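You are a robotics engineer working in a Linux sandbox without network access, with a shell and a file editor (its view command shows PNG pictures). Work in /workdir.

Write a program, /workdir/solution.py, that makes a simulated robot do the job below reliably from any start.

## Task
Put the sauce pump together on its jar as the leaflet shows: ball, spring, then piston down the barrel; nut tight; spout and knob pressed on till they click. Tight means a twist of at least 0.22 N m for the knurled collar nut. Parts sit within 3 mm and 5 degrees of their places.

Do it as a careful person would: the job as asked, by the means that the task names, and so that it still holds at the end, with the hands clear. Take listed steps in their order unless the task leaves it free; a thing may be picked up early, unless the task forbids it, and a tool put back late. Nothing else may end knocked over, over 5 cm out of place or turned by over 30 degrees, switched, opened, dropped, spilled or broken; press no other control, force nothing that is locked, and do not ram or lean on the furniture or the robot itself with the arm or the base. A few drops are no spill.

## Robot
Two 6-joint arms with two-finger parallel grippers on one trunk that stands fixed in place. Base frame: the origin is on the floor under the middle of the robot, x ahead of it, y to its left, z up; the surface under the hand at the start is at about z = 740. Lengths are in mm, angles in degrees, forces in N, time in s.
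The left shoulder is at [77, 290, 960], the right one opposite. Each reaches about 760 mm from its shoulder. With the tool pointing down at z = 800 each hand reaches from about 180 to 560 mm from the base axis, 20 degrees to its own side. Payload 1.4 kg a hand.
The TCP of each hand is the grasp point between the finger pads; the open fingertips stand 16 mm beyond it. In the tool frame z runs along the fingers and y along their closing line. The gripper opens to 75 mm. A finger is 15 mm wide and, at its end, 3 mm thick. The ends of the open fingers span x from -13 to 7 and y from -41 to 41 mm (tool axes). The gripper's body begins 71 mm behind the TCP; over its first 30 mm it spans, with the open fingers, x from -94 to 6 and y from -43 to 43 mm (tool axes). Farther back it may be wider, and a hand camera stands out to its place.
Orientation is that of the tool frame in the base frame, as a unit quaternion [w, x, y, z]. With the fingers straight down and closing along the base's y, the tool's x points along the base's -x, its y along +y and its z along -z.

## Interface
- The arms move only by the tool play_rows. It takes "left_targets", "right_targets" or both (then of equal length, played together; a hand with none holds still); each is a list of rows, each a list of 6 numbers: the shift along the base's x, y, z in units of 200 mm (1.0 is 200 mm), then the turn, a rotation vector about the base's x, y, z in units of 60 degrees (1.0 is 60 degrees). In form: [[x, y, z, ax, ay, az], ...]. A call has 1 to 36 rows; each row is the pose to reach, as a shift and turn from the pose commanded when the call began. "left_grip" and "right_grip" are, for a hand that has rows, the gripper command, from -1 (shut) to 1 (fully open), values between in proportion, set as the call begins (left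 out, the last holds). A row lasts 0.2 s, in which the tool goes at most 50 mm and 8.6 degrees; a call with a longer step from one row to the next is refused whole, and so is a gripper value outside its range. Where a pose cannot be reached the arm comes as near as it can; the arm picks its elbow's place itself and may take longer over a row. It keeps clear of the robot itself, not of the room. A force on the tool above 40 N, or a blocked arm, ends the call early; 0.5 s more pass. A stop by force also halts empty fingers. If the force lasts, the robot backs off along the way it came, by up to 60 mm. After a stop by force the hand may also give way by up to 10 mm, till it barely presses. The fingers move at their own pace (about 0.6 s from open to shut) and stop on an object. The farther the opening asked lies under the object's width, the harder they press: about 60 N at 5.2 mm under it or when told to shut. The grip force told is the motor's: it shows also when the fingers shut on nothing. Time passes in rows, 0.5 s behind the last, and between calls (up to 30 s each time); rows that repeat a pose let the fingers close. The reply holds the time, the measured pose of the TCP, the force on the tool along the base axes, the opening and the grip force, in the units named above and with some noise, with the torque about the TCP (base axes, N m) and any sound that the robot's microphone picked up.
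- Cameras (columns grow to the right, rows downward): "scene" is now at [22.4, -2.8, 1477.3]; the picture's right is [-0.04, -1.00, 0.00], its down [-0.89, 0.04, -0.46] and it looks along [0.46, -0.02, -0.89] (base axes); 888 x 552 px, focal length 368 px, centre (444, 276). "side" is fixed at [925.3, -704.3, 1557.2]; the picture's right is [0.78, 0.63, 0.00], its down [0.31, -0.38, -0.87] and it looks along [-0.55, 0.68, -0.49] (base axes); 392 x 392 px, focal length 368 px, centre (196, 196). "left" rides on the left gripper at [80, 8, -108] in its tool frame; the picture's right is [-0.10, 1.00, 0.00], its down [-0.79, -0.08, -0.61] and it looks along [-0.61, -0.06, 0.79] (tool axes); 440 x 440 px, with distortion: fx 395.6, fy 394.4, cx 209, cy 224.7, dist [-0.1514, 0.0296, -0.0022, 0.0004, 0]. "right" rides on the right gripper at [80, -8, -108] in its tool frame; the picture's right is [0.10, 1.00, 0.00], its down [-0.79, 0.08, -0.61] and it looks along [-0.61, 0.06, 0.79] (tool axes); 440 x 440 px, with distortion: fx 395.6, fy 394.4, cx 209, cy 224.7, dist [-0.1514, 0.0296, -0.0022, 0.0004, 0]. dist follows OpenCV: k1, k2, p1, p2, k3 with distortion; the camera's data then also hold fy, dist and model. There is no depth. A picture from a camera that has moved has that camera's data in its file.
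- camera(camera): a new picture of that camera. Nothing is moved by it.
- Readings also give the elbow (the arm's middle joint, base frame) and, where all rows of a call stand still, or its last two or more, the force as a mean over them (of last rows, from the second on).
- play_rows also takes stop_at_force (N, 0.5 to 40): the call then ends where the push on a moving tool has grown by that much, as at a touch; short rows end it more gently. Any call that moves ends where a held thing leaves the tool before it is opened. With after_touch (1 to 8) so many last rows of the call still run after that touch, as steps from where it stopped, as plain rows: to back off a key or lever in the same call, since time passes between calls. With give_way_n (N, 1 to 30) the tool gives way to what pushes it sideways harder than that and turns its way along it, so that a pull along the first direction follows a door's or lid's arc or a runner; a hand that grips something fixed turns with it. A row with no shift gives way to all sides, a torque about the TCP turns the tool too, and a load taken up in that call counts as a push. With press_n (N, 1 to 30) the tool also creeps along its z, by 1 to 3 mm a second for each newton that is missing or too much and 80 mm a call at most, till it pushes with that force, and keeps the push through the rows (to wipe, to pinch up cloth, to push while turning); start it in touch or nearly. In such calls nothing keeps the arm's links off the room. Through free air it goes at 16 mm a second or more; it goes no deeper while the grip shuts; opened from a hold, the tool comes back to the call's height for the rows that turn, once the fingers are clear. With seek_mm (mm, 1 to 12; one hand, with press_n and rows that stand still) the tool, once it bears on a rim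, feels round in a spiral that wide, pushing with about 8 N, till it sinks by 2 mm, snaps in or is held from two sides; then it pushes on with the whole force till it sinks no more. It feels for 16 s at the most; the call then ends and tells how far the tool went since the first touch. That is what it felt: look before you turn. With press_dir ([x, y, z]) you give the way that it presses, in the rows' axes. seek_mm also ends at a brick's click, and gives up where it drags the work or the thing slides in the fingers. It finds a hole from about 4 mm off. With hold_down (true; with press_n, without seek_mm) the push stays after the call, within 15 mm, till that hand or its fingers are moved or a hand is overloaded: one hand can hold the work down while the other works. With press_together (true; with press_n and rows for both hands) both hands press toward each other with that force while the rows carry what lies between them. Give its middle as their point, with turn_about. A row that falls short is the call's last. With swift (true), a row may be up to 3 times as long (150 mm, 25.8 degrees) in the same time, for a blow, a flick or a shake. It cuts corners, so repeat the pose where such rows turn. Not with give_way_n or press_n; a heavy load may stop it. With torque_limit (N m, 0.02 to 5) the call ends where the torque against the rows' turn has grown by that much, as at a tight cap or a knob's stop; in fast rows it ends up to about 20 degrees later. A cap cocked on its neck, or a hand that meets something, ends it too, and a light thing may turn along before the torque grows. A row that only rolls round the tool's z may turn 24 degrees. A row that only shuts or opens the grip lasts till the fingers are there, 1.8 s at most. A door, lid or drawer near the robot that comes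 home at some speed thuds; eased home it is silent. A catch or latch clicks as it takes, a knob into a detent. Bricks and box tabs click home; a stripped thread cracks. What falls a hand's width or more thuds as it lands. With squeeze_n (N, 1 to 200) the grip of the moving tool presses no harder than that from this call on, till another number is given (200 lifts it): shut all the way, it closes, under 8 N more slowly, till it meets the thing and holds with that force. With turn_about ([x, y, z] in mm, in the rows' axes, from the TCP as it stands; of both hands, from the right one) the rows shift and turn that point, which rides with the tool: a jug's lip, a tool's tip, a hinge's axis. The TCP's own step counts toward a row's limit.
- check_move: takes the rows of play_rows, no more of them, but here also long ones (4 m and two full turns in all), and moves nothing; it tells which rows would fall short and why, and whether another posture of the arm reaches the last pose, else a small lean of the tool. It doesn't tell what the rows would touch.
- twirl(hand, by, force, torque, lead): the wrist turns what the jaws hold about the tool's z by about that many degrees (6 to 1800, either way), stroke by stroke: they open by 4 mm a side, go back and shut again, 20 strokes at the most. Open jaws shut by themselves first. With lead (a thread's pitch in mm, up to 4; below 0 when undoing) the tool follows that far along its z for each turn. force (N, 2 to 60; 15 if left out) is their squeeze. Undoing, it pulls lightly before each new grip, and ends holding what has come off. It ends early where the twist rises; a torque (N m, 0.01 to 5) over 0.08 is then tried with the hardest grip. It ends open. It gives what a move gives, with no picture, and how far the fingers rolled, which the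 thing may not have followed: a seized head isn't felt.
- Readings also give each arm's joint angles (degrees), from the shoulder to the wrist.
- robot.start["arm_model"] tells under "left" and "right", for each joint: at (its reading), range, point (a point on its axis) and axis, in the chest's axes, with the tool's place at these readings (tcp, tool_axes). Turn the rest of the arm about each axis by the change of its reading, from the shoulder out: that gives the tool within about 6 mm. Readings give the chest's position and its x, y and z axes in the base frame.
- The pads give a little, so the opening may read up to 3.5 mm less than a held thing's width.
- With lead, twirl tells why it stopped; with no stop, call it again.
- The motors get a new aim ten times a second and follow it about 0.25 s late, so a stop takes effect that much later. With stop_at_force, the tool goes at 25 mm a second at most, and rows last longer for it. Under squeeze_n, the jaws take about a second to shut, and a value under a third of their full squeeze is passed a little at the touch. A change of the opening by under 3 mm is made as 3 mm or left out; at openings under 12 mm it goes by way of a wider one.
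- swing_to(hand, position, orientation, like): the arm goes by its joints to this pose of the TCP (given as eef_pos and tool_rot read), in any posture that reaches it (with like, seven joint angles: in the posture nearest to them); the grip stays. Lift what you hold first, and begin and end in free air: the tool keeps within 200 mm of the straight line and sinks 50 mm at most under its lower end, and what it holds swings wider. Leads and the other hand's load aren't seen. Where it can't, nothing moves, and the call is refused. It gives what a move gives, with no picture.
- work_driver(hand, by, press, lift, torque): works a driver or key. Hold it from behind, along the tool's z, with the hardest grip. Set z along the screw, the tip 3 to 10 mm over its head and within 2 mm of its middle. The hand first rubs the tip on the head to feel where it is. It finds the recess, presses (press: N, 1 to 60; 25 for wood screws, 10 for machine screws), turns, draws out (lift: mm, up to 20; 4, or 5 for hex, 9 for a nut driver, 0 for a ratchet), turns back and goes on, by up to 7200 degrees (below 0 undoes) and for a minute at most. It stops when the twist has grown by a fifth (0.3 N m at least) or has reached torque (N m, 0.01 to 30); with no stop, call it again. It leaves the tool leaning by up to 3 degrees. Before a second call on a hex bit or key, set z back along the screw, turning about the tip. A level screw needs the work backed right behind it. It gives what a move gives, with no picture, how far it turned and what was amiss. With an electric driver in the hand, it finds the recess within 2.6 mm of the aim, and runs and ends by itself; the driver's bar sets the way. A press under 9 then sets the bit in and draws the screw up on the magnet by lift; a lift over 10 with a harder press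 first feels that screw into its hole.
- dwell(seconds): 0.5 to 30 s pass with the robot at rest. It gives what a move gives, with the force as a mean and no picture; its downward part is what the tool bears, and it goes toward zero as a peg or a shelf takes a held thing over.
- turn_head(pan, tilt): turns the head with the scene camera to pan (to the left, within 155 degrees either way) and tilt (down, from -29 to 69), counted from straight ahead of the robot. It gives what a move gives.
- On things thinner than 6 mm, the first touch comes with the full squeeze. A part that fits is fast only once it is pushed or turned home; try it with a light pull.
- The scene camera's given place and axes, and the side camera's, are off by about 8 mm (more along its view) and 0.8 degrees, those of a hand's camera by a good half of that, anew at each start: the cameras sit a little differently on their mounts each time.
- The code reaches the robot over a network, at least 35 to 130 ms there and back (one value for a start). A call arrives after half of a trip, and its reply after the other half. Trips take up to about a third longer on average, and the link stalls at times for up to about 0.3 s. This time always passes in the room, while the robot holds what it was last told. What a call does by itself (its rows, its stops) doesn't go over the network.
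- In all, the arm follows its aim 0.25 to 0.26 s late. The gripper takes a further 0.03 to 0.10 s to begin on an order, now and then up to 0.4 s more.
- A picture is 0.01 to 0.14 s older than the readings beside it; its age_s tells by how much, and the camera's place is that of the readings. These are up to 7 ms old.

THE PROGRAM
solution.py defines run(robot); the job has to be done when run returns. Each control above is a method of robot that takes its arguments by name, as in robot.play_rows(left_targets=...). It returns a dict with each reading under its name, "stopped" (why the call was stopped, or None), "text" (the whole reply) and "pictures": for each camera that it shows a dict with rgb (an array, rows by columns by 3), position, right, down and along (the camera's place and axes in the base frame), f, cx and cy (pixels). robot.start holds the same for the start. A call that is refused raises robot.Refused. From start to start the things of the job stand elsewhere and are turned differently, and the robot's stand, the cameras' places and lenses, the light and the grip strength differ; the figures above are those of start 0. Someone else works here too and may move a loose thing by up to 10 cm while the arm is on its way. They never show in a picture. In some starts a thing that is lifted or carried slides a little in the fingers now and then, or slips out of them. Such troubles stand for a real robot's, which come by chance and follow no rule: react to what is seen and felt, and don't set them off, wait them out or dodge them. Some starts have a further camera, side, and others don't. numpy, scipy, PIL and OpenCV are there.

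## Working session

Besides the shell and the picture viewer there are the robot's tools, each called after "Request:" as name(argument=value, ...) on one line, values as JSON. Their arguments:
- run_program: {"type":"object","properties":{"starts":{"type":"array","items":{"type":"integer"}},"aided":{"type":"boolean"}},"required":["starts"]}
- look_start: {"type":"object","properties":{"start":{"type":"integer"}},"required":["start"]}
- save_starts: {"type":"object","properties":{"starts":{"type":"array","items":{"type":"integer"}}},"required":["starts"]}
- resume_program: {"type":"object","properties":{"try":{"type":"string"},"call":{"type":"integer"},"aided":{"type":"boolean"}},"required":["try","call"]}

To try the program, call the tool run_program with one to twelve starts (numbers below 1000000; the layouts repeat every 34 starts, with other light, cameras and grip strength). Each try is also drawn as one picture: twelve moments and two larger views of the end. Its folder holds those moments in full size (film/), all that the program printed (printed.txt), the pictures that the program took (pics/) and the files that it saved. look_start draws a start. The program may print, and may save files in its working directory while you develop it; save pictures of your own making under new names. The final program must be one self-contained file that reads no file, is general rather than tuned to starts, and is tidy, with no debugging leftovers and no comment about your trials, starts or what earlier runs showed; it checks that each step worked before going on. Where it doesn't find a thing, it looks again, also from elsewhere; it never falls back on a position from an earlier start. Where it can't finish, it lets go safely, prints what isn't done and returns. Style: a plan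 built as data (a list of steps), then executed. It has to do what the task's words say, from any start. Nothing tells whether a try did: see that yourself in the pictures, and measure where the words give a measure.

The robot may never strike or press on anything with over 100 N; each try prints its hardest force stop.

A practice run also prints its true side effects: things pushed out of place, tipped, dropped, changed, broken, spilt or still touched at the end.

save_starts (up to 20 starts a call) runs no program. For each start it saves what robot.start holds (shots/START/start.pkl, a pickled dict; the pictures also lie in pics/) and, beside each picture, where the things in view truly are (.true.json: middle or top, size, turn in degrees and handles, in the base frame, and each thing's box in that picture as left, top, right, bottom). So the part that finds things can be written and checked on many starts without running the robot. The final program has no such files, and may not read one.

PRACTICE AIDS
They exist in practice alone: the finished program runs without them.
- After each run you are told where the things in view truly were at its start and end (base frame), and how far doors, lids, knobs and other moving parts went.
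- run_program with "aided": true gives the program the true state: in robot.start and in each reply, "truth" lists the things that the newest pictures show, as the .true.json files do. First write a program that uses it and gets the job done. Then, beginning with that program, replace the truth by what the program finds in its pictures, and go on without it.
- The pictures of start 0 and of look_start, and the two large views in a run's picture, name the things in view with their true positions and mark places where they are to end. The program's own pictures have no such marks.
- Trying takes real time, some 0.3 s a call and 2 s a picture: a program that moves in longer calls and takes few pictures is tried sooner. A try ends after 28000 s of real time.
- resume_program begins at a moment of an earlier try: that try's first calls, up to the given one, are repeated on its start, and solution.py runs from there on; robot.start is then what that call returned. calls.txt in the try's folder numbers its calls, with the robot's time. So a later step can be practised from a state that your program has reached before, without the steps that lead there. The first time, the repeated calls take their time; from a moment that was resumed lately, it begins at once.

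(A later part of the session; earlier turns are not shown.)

```bash
cd /workdir && wc -l src/*.py dev/*.py && cat build.sh
```

```text
   214 src/a_math.py
   207 src/b_shapes.py
    60 src/c_parts.py
   120 src/c_robot.py
   322 src/d_vision.py
   178 src/e_belief.py
   144 src/f_rig.py
   155 src/g_space.py
   160 src/h_eyes.py
   215 src/h_find.py
   240 src/h_scout.py
   302 src/i_grasp.py
   338 src/j_hands.py
   148 src/k_job.py
    86 dev/base.py
   152 dev/bundle.py
    14 dev/classes.py
    19 dev/collect.py
    19 dev/colstat.py
     3 dev/e1.py
    24 dev/e2.py
    23 dev/e3.py
     9 dev/ed.py
    51 dev/ekf1.py
    26 dev/findtest.py
    79 dev/fingerfit.py
    83 dev/hooks.py
    16 dev/label.py
    27 dev/lib.py
    15 dev/p1.py
    26 dev/p2.py
    20 dev/p3.py
    37 dev/p4.py
    18 dev/p5.py
    15 dev/p6.py
    23 dev/p7.py
    29 dev/plan.py
    15 dev/replay.py
     5 dev/scenedet.py
    38 dev/sfm.py
    43 dev/sfm2.py
    37 dev/sfm3.py
    16 dev/show.py
    58 dev/smoke.py
     8 dev/surv.py
    12 dev/world.py
    30 dev/x1.py
  3879 total
#!/bin/bash
# usage: build.sh [extra dev files]
cd /workdir; cat src/*.py "$@" > solution.py
```

```bash
cd /workdir && cat src/a_math.py src/b_shapes.py src/c_parts.py
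```

```text
"""Assembles the sauce pump on its jar with two arms.

Every part has a geometric model. Fitting the models to the pictures feeds one
Kalman filter that holds the parts' poses together with the errors of the arms'
joints and of the cameras' mounts. Grasps and paths are planned against that
estimate, and PLAN, at the end of the file, lists the steps.
Lengths are in mm, angles in degrees, forces in N.
"""
import functools
import itertools
from dataclasses import dataclass, replace

import cv2
import numpy as np
from scipy.spatial import ConvexHull
from scipy.spatial.transform import Rotation

TABLE_Z = 740.0
BOARD_Z = 750.0
UP = np.array([0.0, 0.0, 1.0])
RAD = np.pi / 180


class Failed(Exception):
    """A step did not work this time; it may be tried again."""


class NoWay(Failed):
    """An arm cannot get there as things stand; nothing has moved."""


# ---------------------------------------------------------------- geometry

def norm(v, keepdims=False):
    return np.sqrt(np.sum(np.square(v), axis=-1, keepdims=keepdims))


def unit(v):
    v = np.asarray(v, float)
    return v / np.maximum(norm(v, keepdims=True), 1e-9)


def ramp(value, low, high):
    return np.clip((value - low) / (high - low), 0, 1)


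def wrap(angle):
    return (angle + 180) % 360 - 180


def heading(v):
    return np.degrees(np.arctan2(v[..., 1], v[..., 0]))


def angle_between(a, b):
    return np.degrees(np.arccos(np.clip(np.sum(unit(a) * unit(b), axis=-1), -1, 1)))


def rot(vector):
    """Rotation matrices from rotation vectors."""
    return Rotation.from_rotvec(np.array(vector, float), degrees=True).as_matrix()


def rotvec(R):
    return Rotation.from_matrix(np.array(R)).as_rotvec(degrees=True)


def about(axis, angle):
    """Rotation matrices about the x, y or z axis (0, 1, 2)."""
    c, s = np.cos(np.radians(angle)), np.sin(np.radians(angle))
    i, j = (axis + 1) % 3, (axis + 2) % 3
    R = np.zeros(np.shape(angle) + (3, 3))
    R[..., axis, axis] = 1
    R[..., i, i], R[..., j, j], R[..., i, j], R[..., j, i] = c, c, -s, s
    return R


def turn_onto(a, b):
    """The smallest rotation that takes direction a to direction b."""
    axis = np.cross(a, b)
    if norm(axis) < 1e-9:
        axis = np.cross(a, [0.6, 0.8, 0.0] if abs(a[2]) > 0.5 else UP)
    return rot(unit(axis) * angle_between(a, b))


def pose(R=None, p=(0.0, 0.0, 0.0)):
    """4 x 4 poses from rotations and positions (either may be a stack)."""
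    R, p = np.eye(3) if R is None else np.asarray(R), np.asarray(p, float)
    T = np.zeros(np.broadcast_shapes(R.shape[:-2], p.shape[:-1]) + (4, 4))
    T[..., :3, :3], T[..., :3, 3], T[..., 3, 3] = R, p, 1
    return T


def inverse(T):
    R = np.swapaxes(T[..., :3, :3], -1, -2)
    return pose(R, -(R @ T[..., :3, 3:])[..., 0])


def carry(T, points):
    """Points (n x 3) taken through a pose or a stack of poses."""
    return np.asarray(points, float) @ np.swapaxes(T[..., :3, :3], -1, -2) + T[..., None, :3, 3]


def place_of(T, point):
    return T[..., :3, :3] @ np.asarray(point, float) + T[..., :3, 3]


def shifted(T, offset):
    return pose(T[..., :3, :3], T[..., :3, 3] + offset)


def nudged(T, delta):
    """T shifted by delta[:3] and turned about its own origin by delta[3:]."""
    return pose(rot(delta[3:]) @ T[:3, :3], T[:3, 3] + delta[:3])


def difference(T, base):
    """The delta for which nudged(base, delta) is T."""
    turn = T[..., :3, :3] @ np.swapaxes(base[..., :3, :3], -1, -2)
    return np.concatenate([T[..., :3, 3] - base[..., :3, 3], rotvec(turn)], axis=-1)


def skew(v):
    return np.cross(np.eye(3), np.asarray(v, float)[..., None, :])


def tilt_of(T):
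    return angle_between(T[..., :3, 2], UP)


# ---------------------------------------------------------------- the arm

BASES = {"left": np.array([60.0, 300.0, 960.0]), "right": np.array([60.0, -300.0, 960.0])}
SHOULDER = np.array([20.0, 0.0, 0.0])
UPPER_ARM = np.array([0.0, 0.0, 264.0])
FOREARM = np.array([245.0, 0.0, 60.0])
WRIST = np.array([0.0, 0.0, -74.0])
HAND = np.array([44.0, 0.0, 166.3])
DOWN = np.diag([-1.0, 1.0, -1.0])
# Joint angles here count from: upper arm upright, forearm level, tool down.
JOINT_LOW = np.array([-145.0, -88.0, -88.0, -178.0, -88.0, -118.0])
JOINT_HIGH = np.array([145.0, 118.0, 85.0, -2.0, 88.0, 118.0])


def chain(hand, q):
    """Points on the six joints, their axes, and the tool's pose."""
    q = np.asarray(q, float)
    yaw = about(2, q[..., 0])
    pitch = [yaw @ about(1, q[..., 1:n].sum(-1)) for n in (2, 3, 4)]
    shoulder = BASES[hand] + yaw @ SHOULDER
    elbow = shoulder + pitch[0] @ UPPER_ARM
    knuckle = elbow + pitch[1] @ FOREARM
    wrist = knuckle + pitch[2] @ WRIST
    R = pitch[2] @ about(0, q[..., 4]) @ about(2, q[..., 5]) @ DOWN
    points = np.stack([BASES[hand] + 0 * wrist, shoulder, elbow, knuckle, wrist, wrist], -2)
    axes = np.stack([yaw[..., 2]] + [yaw[..., 1]] * 3 + [pitch[2][..., 0], -R[..., 2]], -2)
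    return points, axes, pose(R, wrist + R @ HAND)


def forward(hand, q):
    return chain(hand, q)[2]


def room_of(q):
    """How many degrees joint angles keep from the joints' ends and from a stretched elbow."""
    bend = q[..., 2] + np.degrees(np.arctan2(FOREARM[0], FOREARM[2]))
    return np.minimum(np.minimum(q - JOINT_LOW, JOINT_HIGH - q).min(-1), (bend - 8) / 2)


def solve(hand, T):
    """Joint angles for tool poses, and their room."""
    R = T[..., :3, :3]
    wrist = T[..., :3, 3] - R @ HAND - BASES[hand]
    q0 = heading(wrist)
    local = about(2, -q0) @ R @ DOWN
    pitch = np.degrees(np.arctan2(local[..., 0, 2], local[..., 2, 2]))
    q4 = -np.degrees(np.arcsin(np.clip(local[..., 1, 2], -1, 1)))
    q5 = np.degrees(np.arctan2(local[..., 1, 0], local[..., 1, 1]))
    reach = (about(2, -q0) @ wrist[..., None])[..., 0] - SHOULDER - about(1, pitch) @ WRIST
    a, b, d = norm(UPPER_ARM), norm(FOREARM), norm(reach)
    cosine = (d * d - a * a - b * b) / (2 * a * b)
    bend = np.arccos(np.clip(cosine, -1, 1))
    q1 = np.degrees(np.arctan2(reach[..., 0], reach[..., 2])
                    - np.arctan2(b * np.sin(bend), a + b * np.cos(bend)))
    q2 = np.degrees(bend - np.arctan2(FOREARM[0], FOREARM[2]))
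    q = np.stack([q0, q1, q2, wrap(pitch - q1 - q2 + 90) - 90, q4, q5], -1)
    return q, np.where(np.abs(cosine) < 1, room_of(q), -99.0)


def gravity_torques(hand, q):
    """Roughly what the arm's own weight asks of each joint (N m)."""
    points, axes, T = chain(hand, q)
    masses = [(1.2, (points[..., 1, :] + points[..., 2, :]) / 2, 2),
              (1.0, (points[..., 2, :] + points[..., 3, :]) / 2, 3),
              (0.45, (points[..., 3, :] + points[..., 4, :]) / 2, 4),
              (0.4, points[..., 4, :], 5),
              (0.8, place_of(T, [-35, 0, -110]), 6)]
    torques = np.zeros(np.shape(q))
    for mass, centre, joints in masses:
        moments = np.cross(centre[..., None, :] - points, -9.81e-3 * mass * UP)
        torques[..., :joints] += np.sum(moments * axes, -1)[..., :joints]
    return torques


def reading_pose(reply, hand):
    w, x, y, z = reply[hand + "_tool_rot"]
    return pose(Rotation.from_quat([x, y, z, w]).as_matrix(), reply[hand + "_eef_pos"])


def camera_pose(picture):
    u, _, v = np.linalg.svd(np.array([picture["right"], picture["down"], picture["along"]]).T)
    return pose(u @ v, picture["position"])


# ---------------------------------------------------------------- shapes

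class Solid:
    """A profile of (r, z) corners swept round the z axis, or round a core rectangle.

    The profile runs anticlockwise. A third number at a corner tells how well it
    shows as a crease (1 if left out); below 0 it is not matched at all.
    """
    GRID = 0.25
    PAD = 3.0

    def __init__(self, colour, profile, core=(0.0, 0.0), at=None):
        self.colour = colour
        self.corners = np.array([c[:2] for c in profile], float)
        self.crease = np.array([c[2] if len(c) > 2 else 1.0 for c in profile])
        self.core = np.array(core, float)
        self.at = pose() if at is None else at
        self.back = inverse(self.at)
        self.sides = np.roll(self.corners, -1, 0) - self.corners
        self.normals = unit(self.sides[:, ::-1] * [1, -1])
        self.low = np.array([0.0, self.corners[:, 1].min() - self.PAD])
        self.high = self.corners.max(0) + self.PAD
        self.reach = norm(self.core) + self.corners[:, 0].max()
        self.middle = place_of(self.at, [0, 0, (self.low[1] + self.high[1]) / 2])
        self.radius = np.hypot(self.reach, np.ptp(self.corners[:, 1]) / 2)
        self.field = self._distance_field()

    def _distance_field(self):
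        cells = np.meshgrid(*[np.arange(a, b + self.GRID, self.GRID)
                              for a, b in zip(self.low, self.high)], indexing="ij")
        cells = np.stack(cells, -1) + [1e-3, 1e-3]
        distance, inside = np.full(cells.shape[:2], 1e3), np.zeros(cells.shape[:2], bool)
        for corner, side in zip(self.corners, self.sides):
            d = cells - corner
            if corner[0] > 0 or side[0] != 0:
                t = np.clip(d @ side / (side @ side), 0, 1)
                distance = np.minimum(distance, norm(d - t[..., None] * side))
            if side[1] != 0:
                t = d[..., 1] / side[1]
                inside ^= (t >= 0) & (t < 1) & (d[..., 0] < t * side[0])
        return np.where(inside, -distance, distance).astype(np.float32)

    def distance(self, points):
        """Signed distance of points given in the part's frame."""
        p = points @ self.back[:3, :3].T + self.back[:3, 3]
        r = np.hypot(np.maximum(np.abs(p[..., 0]) - self.core[0], 0),
                     np.maximum(np.abs(p[..., 1]) - self.core[1], 0))
        near_r, near_z = np.minimum(r, self.high[0]), np.clip(p[..., 2], self.low[1], self.high[1])
        d = self.field[(near_r / self.GRID + 0.5).astype(int),
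                       ((near_z - self.low[1]) / self.GRID + 0.5).astype(int)]
        beyond = np.hypot(r - near_r, p[..., 2] - near_z)
        return np.where(beyond > 0, beyond + np.maximum(d - 1.2, 0), d)

    def ring(self, r, z, spacing):
        """Points round the sweep at (r, z), with their outward directions."""
        n = 4 * max(2, int(np.pi * r / 2 / spacing + 0.5))
        turn = (np.arange(n) + 0.5) * 2 * np.pi / n
        out = np.stack([np.cos(turn), np.sin(turn)], -1)
        feet = np.sign(out) * self.core
        for axis in (0, 1):
            n = int(2 * self.core[axis] / spacing)
            for side in (-1, 1) if n else ():
                direction = np.tile(np.eye(2)[1 - axis] * side, (n, 1))
                along = np.outer((np.arange(n) + 0.5) * 2 / n - 1, np.eye(2)[axis])
                out = np.vstack([out, direction])
                feet = np.vstack([feet, (direction + along) * self.core])
        return np.c_[feet + r * out, np.full(len(out), z)], np.c_[out, np.zeros(len(out))]

    def skin(self, spacing):
        """Points on the surface with their normals, in the part's frame."""
        points, normals = [], []
        for corner, side, normal in zip(self.corners, self.sides, self.normals):
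            if corner[0] == 0 and side[0] == 0:
                continue
            n = max(1, int(norm(side) / spacing + 0.5))
            for r, z in corner + np.outer((np.arange(n) + 0.5) / n, side):
                p, out = self.ring(r, z, spacing)
                keep = slice(None, None, int(np.clip(spacing / norm(side), 1, 4)))
                points.append(p[keep])
                normals.append((out * normal[0] + UP * normal[1])[keep])
            if normal[0] == 0 and min(corner[0], corner[0] + side[0]) == 0 and self.core.all():
                grid = [np.linspace(-a, a, int(2 * a / spacing) + 1) for a in self.core]
                p = np.array(list(itertools.product(*grid, [corner[1]])))
                points.append(p)
                normals.append(np.tile(UP * normal[1], (len(p), 1)))
        return carry(self.at, np.vstack(points)), np.vstack(normals) @ self.at[:3, :3].T

    def outline(self, eye, spacing):
        """Edges facing the eye: rows of point, tangent, outward, weight, is-contour."""
        eye = place_of(self.back, eye)
        rows = []
        for i, (r, z) in enumerate(self.corners):
            if r == 0 or self.crease[i] < 0:
                continue
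            p, out = self.ring(r, z, spacing)
            faces = [out * n[0] + UP * n[1] for n in (self.normals[i - 1], self.normals[i])]
            facing = [np.sum(face * (eye - p), -1) > 0 for face in faces]
            contour = facing[0] ^ facing[1]
            weight = np.where(contour, 1.0, self.crease[i] * (facing[0] & facing[1]))
            rows.append(np.c_[p, np.cross(UP, out), faces[0] + faces[1], weight, contour])
        feet = self.core * [[1, 1], [1, -1], [-1, 1], [-1, -1]] if self.core.any() else [self.core]
        for i, (corner, side, normal) in enumerate(zip(self.corners, self.sides, self.normals)):
            if abs(normal[0]) < 0.05 or (corner[0] == 0 and side[0] == 0):
                continue
            if max(self.crease[i], self.crease[(i + 1) % len(self.crease)]) < 0:
                continue
            n = max(1, int(norm(side) / spacing + 0.5))
            rz = corner + np.outer((np.arange(n) + 0.5) / n, side)
            for foot, sign in itertools.product(feet, (-1, 1)):
                to_eye = eye[:2] - foot
                cosine = (corner[0] - normal[1] / normal[0] * (eye[2] - corner[1])) / norm(to_eye)
                if abs(cosine) >= 1:
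                    continue
                turn = np.arctan2(to_eye[1], to_eye[0]) + sign * np.arccos(cosine)
                out = np.array([np.cos(turn), np.sin(turn), 0])
                if (out[:2] * foot < 0).any():
                    continue
                row = np.r_[unit(out * side[0] + UP * side[1]), out * normal[0] + UP * normal[1],
                            min(1.0, norm(side) / spacing), 1.0]
                rows.append(np.c_[foot + rz[:, :1] * out[:2], rz[:, 1], np.tile(row, (n, 1))])
        rows = np.vstack(rows) if rows else np.zeros((0, 11))
        rows = rows[rows[:, 9] > 0]
        R = self.at[:3, :3].T
        return np.c_[carry(self.at, rows[:, :3]), rows[:, 3:6] @ R, rows[:, 6:9] @ R, rows[:, 9:]]

    def hides(self, points, eye, slack):
        """Which points (in the part's frame) this solid hides from the eye."""
        ray = unit(eye - points)
        closest = np.sum((self.middle - points) * ray, -1)
        miss = norm(points + closest[:, None] * ray - self.middle)
        half = np.sqrt(np.maximum((self.radius + 3) ** 2 - miss ** 2, 0))
        start, end = np.maximum(closest - half, 0.8), np.minimum(closest + half, norm(eye - points))
        hidden, some = np.zeros(len(points), bool), np.flatnonzero(end > start)
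        if len(some):
            steps = np.linspace(0, 1, int(np.clip(self.radius, 14, 60))) ** 1.4
            t = start[some, None] + np.outer((end - start)[some], steps)
            samples = points[some, None] + t[..., None] * ray[some, None]
            hidden[some] = self.distance(samples).min(1) < slack
        return hidden


def cylinder(colour, radius, z0, z1, at=None, core=(0.0, 0.0), crease=(1, 1)):
    return Solid(colour, [(0, z0), (radius, z0, crease[0]), (radius, z1, crease[1]), (0, z1)],
                 core, at)


class MirrorBall(Solid):
    """Its clearest edge is the line at which it stops mirroring the board."""

    def __init__(self, radius):
        turns = np.linspace(0, np.pi, 17)
        super().__init__("mirror", [(round(radius * np.sin(t), 3), -radius * np.cos(t), 0) for t in turns],
                         at=pose(p=[0, 0, radius]))
        self.size = radius

    def outline(self, eye, spacing):
        rim = super().outline(eye, spacing)
        rim[:, 9] *= 0.4
        to_eye = unit(eye - self.middle)
        horizon = unit(self.ring(1.0, -0.12, 0.17)[0])
        normals = unit(horizon + to_eye)
        along = unit(np.roll(normals, -1, 0) - np.roll(normals, 1, 0))
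        weight = ramp(normals @ to_eye, 0.35, 0.55)
        line = np.c_[self.middle + self.size * normals, along, normals - UP, weight, 0 * weight]
        return np.vstack([rim, line[weight > 0]])


def tube(colour, radius, path):
    """Round pieces along a path; only their flanks count as edges."""
    pieces = []
    for a, b in zip(np.array(path, float), np.array(path[1:], float)):
        length = norm(b - a)
        profile = [(0, 0), (radius, 0, -1), (radius, length / 2, 0), (radius, length, -1), (0, length)]
        pieces.append(Solid(colour, profile, at=pose(turn_onto(UP, unit(b - a)), a)))
    return pieces


class Shape:
    """A rigid thing made of solids. A part's origin is the middle of its underside."""

    def __init__(self, *solids, turns=0):
        self.solids = solids
        self.turns = turns  # looks alike this often in a turn about z; 0 if round
        self.size = max(solid.radius for solid in solids)
        self.width = 2 * solids[0].reach
        self.spacing = float(np.clip(self.size / 7, 2.5, 14))
        skins = [solid.skin(min(self.spacing, max(solid.radius / 3, 2.5))) for solid in solids]
        self.points = np.vstack([s[0] for s in skins])
        self.normals = np.vstack([s[1] for s in skins])
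        self.colours = np.concatenate([[solid.colour] * len(s[0]) for solid, s in zip(solids, skins)])
        self.middle = (self.points.min(0) + self.points.max(0)) / 2
        self.radius = norm(self.points - self.middle).max() + 2
        self.rims = [carry(s.at, np.vstack([s.ring(r, z, self.spacing)[0] for r, z in s.corners]))
                     for s in solids]

    def lowest(self, R):
        """The point that is lowest in the attitude R."""
        rims = np.vstack(self.rims)
        return rims[np.argmin(rims @ R[2])]

    def distance(self, points):
        return np.min([solid.distance(points) for solid in self.solids], 0)

    def hides(self, points, eye, slack=-0.35):
        return np.any([solid.hides(points, eye, slack) for solid in self.solids], 0)


# ---------------------------------------------------------------- the things

SHAPES = {
    "board": Shape(cylinder("green", 15, -10, 0, core=(135, 405), crease=(0, 1)), turns=1),
    "ring": Shape(Solid("white", [(17, 0, -1), (27, 0, 0), (27, 28), (18.5, 28, 0), (17, 26)])),
    "peg": Shape(Solid("white", [(0, 0), (8, 0, 0), (7.8, 18, 0), (6, 22), (0, 22)])),
    "tee": Shape(Solid("white", [(0, 0), (12, 0, 0), (7, 12.7, 0.3), (7, 18.5, -1), (0, 14.5)])),
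    "stand": Shape(
        Solid("steel", [(0, 0), (16, 0, 0), (13, 10, -1), (5, 10, -1), (5, 22, -1), (0, 22)]),
        cylinder("steel", 1, 0, 25.5, at=pose(p=[60, 0, 0]), core=(3, 11), crease=(0, 1)), turns=1),
    "leaflet": Shape(
        cylinder("white", 1, -2, 0, core=(150, 209), crease=(0, 1),
                 at=pose(about(1, -61.0), [73, 0, 132])), turns=1),
    "jar": Shape(
        Solid("steel", [(0, 16), (8, 16, -1), (8, 120), (4.2, 120, -1), (4.2, 16.5, -1), (0, 16.5)],
              core=(57, 42)),
        Solid("black", [(0, 16.5), (5.8, 16.5, -1), (5.8, 120, -1), (5.7, 120), (5.7, 18, -1), (0, 18)],
              core=(55.4, 40.4)),
        cylinder("black", 8, 0, 16, core=(56.8, 41.8)), turns=2),
    "lid": Shape(
        cylinder("steel", 8.5, 8, 12, core=(58.4, 43.4), crease=(0, 1)),
        Solid("steel", [(0.1, 0, -1), (5, 0, -1), (5, 8, -1), (0.1, 8, -1)], core=(55, 40)),
        Solid("steel", [(17, 12, -1), (22, 12, 0.3), (21, 32), (17.3, 32)]), turns=2),
    "barrel": Shape(
        Solid("white", [(4, 0, -1), (13, 0, 0), (16, 5, 0), (16, 100, 0), (21, 100, 0.5),
                        (21, 109.4, 0.7), (13.6, 110, 0.7), (13, 8, -1), (4, 4, -1)])),
    "ball": Shape(MirrorBall(7.5)),
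    "spring": Shape(cylinder("wire", 11.5, 0.5, 63.7, crease=(0, 0))),
    "piston": Shape(
        Solid("blue", [(0, 0), (10.7, 0, 0), (11.8, 1.5, 0), (11.8, 14), (0, 14)]),
        Solid("steel", [(0, 14), (6, 14, 0.5), (6, 84, 0), (4.5, 87, 0.5), (0, 87)])),
    "bush": Shape(
        Solid("yellow", [(6.3, 0), (12.3, 0, 0), (12.3, 6.5, 0), (20.4, 6.5, 0.3), (20.5, 11.2),
                         (10.4, 11.3, 0.5), (10.5, 22.8, 0.3), (9, 24.3, 0.3), (6.3, 24.3)])),
    "nut": Shape(
        Solid("black", [(23, 0), (27.7, 0, 0), (27.9, 31), (11.1, 31), (11.1, 27, -1), (23, 27, -1)])),
    "spout": Shape(
        Solid("white", [(6, 0, -1), (12.9, 0, 0.3), (13, 29), (5.2, 30, 0.5), (4.2, 39, 0.7), (0, 39),
                        (0, 14), (6, 14, -1)]),
        *tube("white", 5.1, [(13, 0, 22), (78, 0, 21), (87.5, 0, 14), (91, 0, 0)]), turns=1),
    "knob": Shape(
        Solid("brown", [(5, 0), (17.7, 0, 0), (17.9, 14.2, 0.3), (15, 19.6, 0.5), (0, 19.6), (0, 10),
                        (5, 10, -1)])),
}

# What is fixed on the board, in the board's frame.
FIXTURES = {
    "ring": pose(p=[70, 150, 0]),
    "peg": pose(p=[-80, 245, 0]),
    "tee": pose(p=[-80, 160, 0]),
    "stand": pose(about(2, -160.0), [90, -310, 0]),
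}
# Parts that are kept on a fixture, and their pose on it.
KEPT = {"ball": ("tee", pose(p=[0, 0, 14.5])), "spout": ("stand", pose(p=[0, 0, 10]))}
# The tilt at which long parts lie on a level top.
LYING = {"barrel": 87.0, "spring": 90.0, "piston": 94.5}
# The height and radius of the two rims on which they then rest.
LYING_ON = {"barrel": [(5, 16), (100, 21)], "spring": [(2, 11.5), (62, 11.5)], "piston": [(14, 11.8), (84, 6)]}
```

```bash
cd /workdir && cat src/c_robot.py src/f_rig.py src/g_space.py
```

```text
# ---------------------------------------------------------------- the robot's own shape

OPEN = 75.0
# Cross-sections of a finger: z, and there its least x, greatest x and thickness.
FINGER = [(16.0, -9.0, 5.2, 3.0), (-11.0, -30.0, 5.8, 7.3), (-52.0, -60.0, 6.5, 23.5)]
# The finger's outline as its camera sees it: (z, x) of the back edge, (z, thickness) in front.
FINGER_BACK = np.array([(-32, -43.1), (-20, -35.0), (0, -22.3), (6, -17.9), (12, -12.3), (16, -8.7)])
FINGER_FRONT = np.array([(-40, 18.6), (-12, 7.5), (-6, 6.5), (16, 2.9)])
FINGER_PAD = 0.75


def box(low, high):
    return np.array(list(itertools.product(*zip(low, high))), float)


def gripper_pieces(gap):
    """Corners of convex pieces in the tool frame: the fingers' four first, then the rest."""
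    pieces = [np.array([(x, side * (gap / 2 + t), z) for z, back, front, thick in FINGER[k:k + 2]
                        for x in (back, front) for t in (0, thick)])
              for k in (0, 1) for side in (-1, 1)]
    half = max(gap / 2 + 36, 56)
    return pieces + [box((-92, -half, -71), (7, half, -52)), box((-94, -45, -95), (7, 45, -71)),
                     box((-76, -32, -200), (-12, 32, -95)), box((69, -27, -140), (107, 27, -101)),
                     box((-12, -18, -130), (66, 18, -106))]


class Fingers:
    """The fingers as a shape to fit, which tells how their camera sits."""
    colour, size, width, spacing, middle = "black", 48.0, 48.0, 2.0, np.zeros(3)

    def __init__(self, gap):
        self.solids, rows, points = (self,), [], []
        z = np.arange(15.0, -38, -1.5)
        for side in (-1, 1):
            inner = np.c_[np.interp(z, *FINGER_BACK.T), 0 * z + side * (gap / 2 + FINGER_PAD), z]
            outer = np.c_[5.4 - z / 50, side * (gap / 2 + np.interp(z, *FINGER_FRONT.T)), z]
            tip = np.array([(5.1, side * (gap / 2 + t), 16.0) for t in (1.3, 1.8, 2.3)])
            for line, outward in ((inner[z > -31], (0, -side, 0)), (outer, (0, side, 0)), (tip, UP)):
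                rows.append(np.c_[line, unit(np.gradient(line, axis=0)),
                                  np.tile([*outward, 1, 0], (len(line), 1))])
            points.append((inner + outer) / 2)
        self.rows, self.points = np.vstack(rows), np.vstack(points)
        self.normals = np.tile([0.7, 0, -0.7], (len(self.points), 1))
        self.colours = np.array([self.colour] * len(self.points))

    def outline(self, eye, spacing):
        return self.rows

    def hides(self, points, eye):
        return np.zeros(len(points), bool)


class Cloud:
    """Points on the surface of a piece that moves with the tool."""

    def __init__(self, points, padding=0.0):
        self.points, self.padding = points, padding
        self.centre = (points.min(0) + points.max(0)) / 2
        self.radius = norm(points - self.centre).max() + padding


def hexahedron_cloud(corners, spacing, padding):
    cube = corners.reshape(2, 2, 2, 3)
    steps = [np.linspace(0, 1, int(norm(np.diff(cube, axis=k)).max() / spacing + 2)) for k in range(3)]
    points = np.einsum("ai,bj,ck,ijkx->abcx", *[np.c_[1 - t, t] for t in steps], cube)
    inner = np.zeros(points.shape[:3], bool)
    inner[1:-1, 1:-1, 1:-1] = True
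    return Cloud(points[~inner], padding)


@functools.lru_cache(64)
def gripper_clouds(gap):
    detail = [(5, 0)] * 2 + [(8, 1)] * 2 + [(15, 3)] * 5
    return [hexahedron_cloud(piece, *d) for piece, d in zip(gripper_pieces(gap), detail)]


class Boxes:
    """The boxes round some pieces, as an obstacle."""

    def __init__(self, pieces):
        self.centres = np.array([(piece.max(0) + piece.min(0)) / 2 for piece in pieces])
        self.halves = np.array([np.ptp(piece, axis=0) / 2 for piece in pieces])

    def distance(self, points):
        d = np.abs(points[..., None, :] - self.centres) - self.halves
        return (norm(np.maximum(d, 0)) + np.minimum(d.max(-1), 0)).min(-1)


class Balls:
    def __init__(self, centres, radii):
        self.centres, self.radii = centres, radii

    def distance(self, points):
        return (norm(points[..., None, :] - self.centres) - self.radii).min(-1)


def skeleton(points, axes):
    """An arm's shoulder, elbow, forearm's bend, knuckle, wrist and wrist motor."""
    shoulder, elbow, knuckle, wrist = np.moveaxis(points[..., 1:5, :], -2, 0)
    bend = 0.75 * elbow + 0.25 * knuckle + 0.15 * np.cross(knuckle - elbow, axes[..., 2, :])
    return np.stack([shoulder, elbow, bend, knuckle, wrist, wrist + 60 * axes[..., 4, :]], -2)


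# Balls along the skeleton: after which of its points, at what share of the way, how large.
LINKS = np.array([(0, t, 42) for t in np.linspace(0, 1, 7)] + [(2, t, 42) for t in np.linspace(0, 1, 6)]
                 + [(3, 0.5, 42), (3, 1, 42), (4, 1, 42)])
FAR_FROM_HAND = 10  # so many of them, from the shoulder out, can be met by the arm's own hand


def link_balls(points, axes):
    bones, first = skeleton(points, axes), LINKS[:, 0].astype(int)
    return bones[..., first, :] + np.diff(bones, axis=-2)[..., first, :] * LINKS[:, 1:2]


TABLE = Boxes([box((100, -900, 600), (1100, 900, TABLE_Z))])
TRUNK = Boxes([box((-300, -520, 600), (156, 520, 868)), box((-300, -520, 600), (146, 520, 874)),
               box((-60, -50, 870), (50, 50, 1500))]
              + [box(base - [36, 36, 100], base + [36, 36, 0]) for base in BASES.values()])


# ---------------------------------------------------------------- moving the arms

ROW_UNITS = np.array([200.0] * 3 + [60.0] * 3)
# Shaking the joints by this much, ever less, frees them from their friction.
SHAKE = 0.85 * np.array([1, 1, -1, 1, 1, 1])
JOINT_STIFFNESS = np.array([80.0, 80, 80, 10, 10, 10])  # N m per radian
OTHER = {"left": "right", "right": "left"}


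def paced(hand, path, speed):
    """Rows along a path of motor angles, at most speed mm each, gentle at both ends."""
    dense = np.vstack([np.linspace(a, b, 16, endpoint=False) for a, b in zip(path, path[1:])] + [path[-1]])
    T = forward(hand, dense)
    steps = difference(T[1:], T[:-1])
    cost = np.max([norm(steps[:, :3]), 5.8 * norm(steps[:, 3:]), 4.0 * np.abs(np.diff(dense, axis=0)).max(1)], 0)
    run = np.r_[0, np.cumsum(cost + 1e-6)]
    count = int(run[-1] / speed + 2.5) if run[-1] > speed / 2 else 1
    pace = np.minimum(np.minimum(np.arange(count) + 1, count - np.arange(count)), 3)
    marks = np.cumsum(pace) / pace.sum() * run[-1]
    return np.stack([np.interp(marks, run, column) for column in dense.T], -1)


class Rig:
    """The robot's controls, with the poses last commanded and the estimate kept up to date."""

    def __init__(self, robot):
        self.robot, self.reply = robot, dict(robot.start)
        self.belief = Belief(robot.start)
        self.aim = {hand: reading_pose(robot.start, hand) for hand in BASES}
        self.adrift = set()  # hands whose command is only roughly known since a stop
        self.opening = {hand: OPEN for hand in BASES}  # before the fingers were last shut
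        self.sounds = []

    def gap(self, hand):
        return float(self.reply[hand + "_finger_gap"])

    def force(self, hand):
        return np.array(self.reply[hand + "_ft_force"], float)

    def twist(self, hand):
        return float(self.reply[hand + "_moment"][2])

    def squeeze(self, hand):
        return float(self.reply[hand + "_finger_force"])

    def commanded(self, hand):
        return solve(hand, self.aim[hand])[0]

    def take(self, reply):
        self.reply.update(reply)
        self.sounds += [line for line in reply["text"].splitlines() if "heard" in line]
        for hand in BASES:
            self.belief.follow(hand, reading_pose(reply, hand))

    def rows(self, hand, motors):
        rows = difference(forward(hand, motors), self.aim[hand])
        for before, turn in zip(rows[:, 3:], rows[1:, 3:]):
            if norm(turn - before) > 180:
                turn -= 360 * unit(turn)
        return {hand + "_targets": (rows / ROW_UNITS).tolist()}

    def allows(self, hand, motors):
        """Whether the robot's own check passes these rows."""
        some = np.unique(np.linspace(0, len(motors) - 1, 36).astype(int))
        return "fall short" not in self.robot.check_move(**self.rows(hand, motors[some]))["text"]

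    def play(self, hand, motors, grip=None, **options):
        """Plays rows of motor angles, and fails if they are stopped."""
        if grip is not None:
            self.opening[hand] = grip or self.opening[hand]
            options[hand + "_grip"] = float(np.clip(2 * grip / OPEN - 1, -1, 1))
        for first in range(0, len(motors), 20):
            part = np.asarray(motors[first:first + 20])
            try:
                reply = self.robot.play_rows(**self.rows(hand, part), **options)
            except self.robot.Refused as refusal:
                raise Failed(f"a move of the {hand} arm was refused: {refusal}") from None
            self.take(reply)
            stop = reply["stopped"] or ("out of reach" if "out of reach" in reply["text"] else None)
            if stop:
                self.aim[hand] = reading_pose(reply, hand)
                self.adrift.add(hand)
                raise Failed(f"the {hand} arm was stopped: {stop}")
            self.aim[hand] = forward(hand, part[-1])

    def go(self, hand, path, speed=42, hold=1, **options):
        """Follows a path of motor angles."""
        rows = paced(hand, [self.commanded(hand), *path], speed)
        self.play(hand, [*rows] + [rows[-1]] * hold, **options)

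    def line(self, hand, T, start=None):
        """Motor angles along the straight way to the tool pose T."""
        start = self.belief.arm_at(hand, self.commanded(hand))[2] if start is None else start
        delta = difference(T, start)
        shares = np.linspace(0, 1, int(norm(delta[:3]) / 12) + 2)[1:]
        motors, room = self.belief.motors_for(hand, np.array([nudged(start, t * delta) for t in shares]))
        if room.min() < -1:
            raise Failed(f"the {hand} arm does not reach")
        return motors

    def rise(self, hand, height, speed=14, **options):
        """Goes straight up, as far as the arm reaches."""
        T = self.belief.tool(hand)
        heights = np.linspace(0, height, 9)[1:]
        path = []
        for h in heights:
            motors, room = self.belief.motors_for(hand, shifted(T, h * UP))
            if room < 0:
                break
            path.append(motors)
        if path:
            self.go(hand, path, speed, **options)

    @staticmethod
    def shake(motors, size=1.0):
        return [motors + share * SHAKE for share in [*np.linspace(size, 0, 9) * (-1) ** np.arange(9), 0]]

    def settle(self, hand, T, within=0.6, point=(0.0, 0.0, 0.0), by_way_of=None):
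        """Brings the tool, in free air, to T, and its point (tool frame) exactly so."""
        aim = T
        for _ in range(5):
            path, speed = (self.line(hand, aim), 25) if by_way_of is None else (by_way_of, 42)
            rows, by_way_of = paced(hand, [self.commanded(hand), *path], speed), None
            self.play(hand, [*rows[:-1], *self.shake(rows[-1])])
            self.belief.links[hand] = self.belief.motors[hand]
            if hand in self.adrift:
                self.adrift.remove(hand)
                self.aim[hand] = reading_pose(self.reply, hand)
            miss = difference(self.belief.tool(hand) @ pose(p=point), T @ pose(p=point))
            if norm(miss[:3] * [1, 1, 0.6]) < within and norm(miss[3:]) < 0.7:
                return
            aim = shifted(aim, -0.5 * np.clip(miss[:3], -3, 3))

    def set_gap(self, hand, gap, squeeze=None):
        options = {} if squeeze is None else {"squeeze_n": squeeze}
        self.play(hand, [self.commanded(hand)], grip=gap, **options)

    def pushing(self, hand, motors, point, force):
        """The motor angles that make the soft arm, held at these, press down at a point."""
        points, axes, _ = self.belief.arm_at(hand, motors)
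        torques = np.cross(axes, (point - points) / 1000) @ (-force * UP)
        return motors + torques / JOINT_STIFFNESS / RAD


# ---------------------------------------------------------------- free space

ROOMY = 25.0  # clearances are not measured beyond this


def cloud_clearance(clouds, T, obstacles):
    """For each tool pose, the least distance of the clouds from the obstacles."""
    best = np.full(len(T), ROOMY)
    centres, radii = np.array([c.centre for c in clouds]), np.array([c.radius for c in clouds])
    for shape, X, extra in obstacles:
        relative = inverse(X) @ T
        bounds = shape.distance(carry(relative, centres)) - radii - extra
        for cloud, bound in zip(clouds, bounds.T):
            some = np.flatnonzero((bound < best) & (best > -3))
            if len(some):
                d = shape.distance(carry(relative[some], cloud.points)).min(1) - cloud.padding - extra
                best[some] = np.minimum(best[some], d)
    return best


def parked(hand):
    """Motor angles that keep an arm beside the board and out of the head camera's view."""
    turn = about(2, 68.0 if hand == "left" else -68.0)
    return solve(hand, pose(turn @ DOWN, BASES[hand] + turn @ [290, 0, 40]))[0]


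class Space:
    """Tells where an arm can be, and finds its ways."""

    def __init__(self, rig):
        self.rig, self.belief = rig, rig.belief
        self.random = np.random.RandomState(1)

    def things(self):
        return [name for name in SHAPES if name in self.belief.value]

    def obstacles(self, hand=None, without=()):
        """The room as (shape, pose, extra distance to keep), less what the hand holds."""
        found = [(TABLE, pose(), 0.0)]
        for name in self.things():
            if name not in without and (hand is None or self.belief.holder[name] != hand):
                found.append((SHAPES[name], self.belief.where(name), 12.0 * (name == "leaflet")))
        return found

    def arm_obstacles(self, hand, motors=None):
        points, axes, T = self.belief.arm_at(hand, self.belief.links[hand] if motors is None else motors)
        return [(Boxes(gripper_pieces(self.rig.gap(hand))), T, 12.0),
                (Balls(link_balls(points, axes), LINKS[:, 2]), pose(), 12.0)]

    def load(self, hand):
        return [Cloud(carry(self.belief.value[name], SHAPES[name].points))
                for name in self.things() if self.belief.holder[name] == hand]

    def clearance(self, hand, motors, clouds, obstacles):
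        """For motor angles, the least distance of the arm and its clouds from anything."""
        points, axes, T = self.belief.arm_at(hand, motors)
        best = cloud_clearance(clouds, T, obstacles)
        balls = link_balls(points, axes)[:, 6:]
        for shape, X, extra in obstacles:
            best = np.minimum(best, (shape.distance(carry(inverse(X), balls)) - LINKS[6:, 2]).min(1) - extra)
        # The robot judges its distance from itself by its readings.
        points, axes, T = chain(hand, motors)
        own = Boxes(gripper_pieces(OPEN)[4:]).distance(carry(inverse(T), link_balls(points, axes)))
        own = np.minimum((own - LINKS[:, 2])[:, :FAR_FROM_HAND].min(1),
                         cloud_clearance(clouds, T, [(TRUNK, pose(), 0.0)]))
        return np.where(own < 1, np.minimum(best, own - 1), np.minimum(best, own + 12))

    def route(self, hand, goal, margin=14.0):
        """A path of motor angles to the goal that keeps clear of everything, or None."""
        start = self.rig.commanded(hand)
        clouds = gripper_clouds(self.rig.gap(hand)) + self.load(hand)
        obstacles = self.obstacles(hand) + self.arm_obstacles(OTHER[hand])
        ends = np.array([start, goal])
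        at_ends = self.clearance(hand, ends, clouds, obstacles)
        places = self.belief.arm_at(hand, ends)[2]

        def free(a, b):
            count = int(max(np.abs(b - a) @ [0.8, 0.8, 0.6, 0.4, 0.4, 0.2], 3))
            motors = np.linspace(a, b, count)[1:]
            for some in (motors[::5], motors):
                away = norm(forward(hand, some)[:, None, :3, 3] - forward(hand, ends)[:, :3, 3])
                need = np.minimum(margin, np.min(at_ends - 1.5 + 0.15 * away, 1))
                if (self.clearance(hand, some, clouds, obstacles) < need).any():
                    return False
            return True

        def way_out(motors, T):
            """The end itself, then poses above and behind it that are reached freely."""
            yield motors
            back = -T[:3, 2]
            for offset in (50 * UP, 50 * back, 110 * UP, 110 * unit(back + UP), 170 * unit(back + UP)):
                q, room = self.belief.motors_for(hand, shifted(T, offset))
                if room > 1 and free(motors, q):
                    yield q

        if free(start, goal):
            return [goal]
        outs, ins = list(way_out(start, places[0])), list(way_out(goal, places[1]))
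        pairs = sorted(itertools.product(range(len(outs)), range(len(ins))), key=sum)
        for i, j in pairs[1:]:
            if free(outs[i], ins[j]):
                return [outs[i], ins[j], goal]
        for tries in range(160):
            a, b = outs[self.random.randint(len(outs))], ins[self.random.randint(len(ins))]
            lift = self.random.uniform(0, 1) * np.array([0, -25, -10, 10, 0, 0])
            wander = self.random.randn(6) * np.array([15, 10, 15, 15, 5, 25]) * min(1.5, 0.3 + tries / 50)
            via = [c + lift + wander for c in ((a + 0.2 * (b - a), b + 0.2 * (a - b)) if tries % 2 else [(a + b) / 2])]
            if room_of(np.array(via)).min() > 2 and all(map(free, [a, *via], [*via, b])):
                return [a, *via, b, goal]
        return None

    def travel(self, hand, goal, **options):
        """Moves an arm to the motor angles by a free way."""
        if np.abs(goal - self.rig.commanded(hand)).max() < 0.05:
            return
        for margin in (14.0, 22.0, 6.0):
            path = self.route(hand, goal, margin)
            if path and self.rig.allows(hand, paced(hand, [self.rig.commanded(hand), *path], 42)):
                for leg in path:
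                    if np.abs(leg - self.rig.commanded(hand)).max() > 0.05:
                        self.rig.go(hand, [leg], hold=int(leg is goal), **options)
                return
        raise NoWay(f"no free way for the {hand} arm")

    def travel_to_any(self, hand, goals):
        """Moves an arm to one of the first goals; tells whether it could."""
        for goal in itertools.islice(goals, 0, 16, 4):
            try:
                self.travel(hand, goal)
                return True
            except NoWay:
                continue
        return False

    def park(self, hand):
        try:
            self.travel(hand, parked(hand))
        except NoWay:
            self.travel(OTHER[hand], parked(OTHER[hand]))
            self.travel(hand, parked(hand))

    def reach(self, hand, tools):
        """Travels to the first tool pose, with the other arm out of the way of them all."""
        motors, other = self.belief.motors_for(hand, np.array(tools))[0], OTHER[hand]
        clouds = gripper_clouds(OPEN) + self.load(hand)
        if (self.clearance(hand, motors, clouds, self.arm_obstacles(other)).min() < 24
                or self.route(hand, motors[0], 22.0) is None):
            self.park(other)
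        try:
            self.travel(hand, motors[0])
        except NoWay:
            self.park(other)
            self.travel(hand, motors[0])
```

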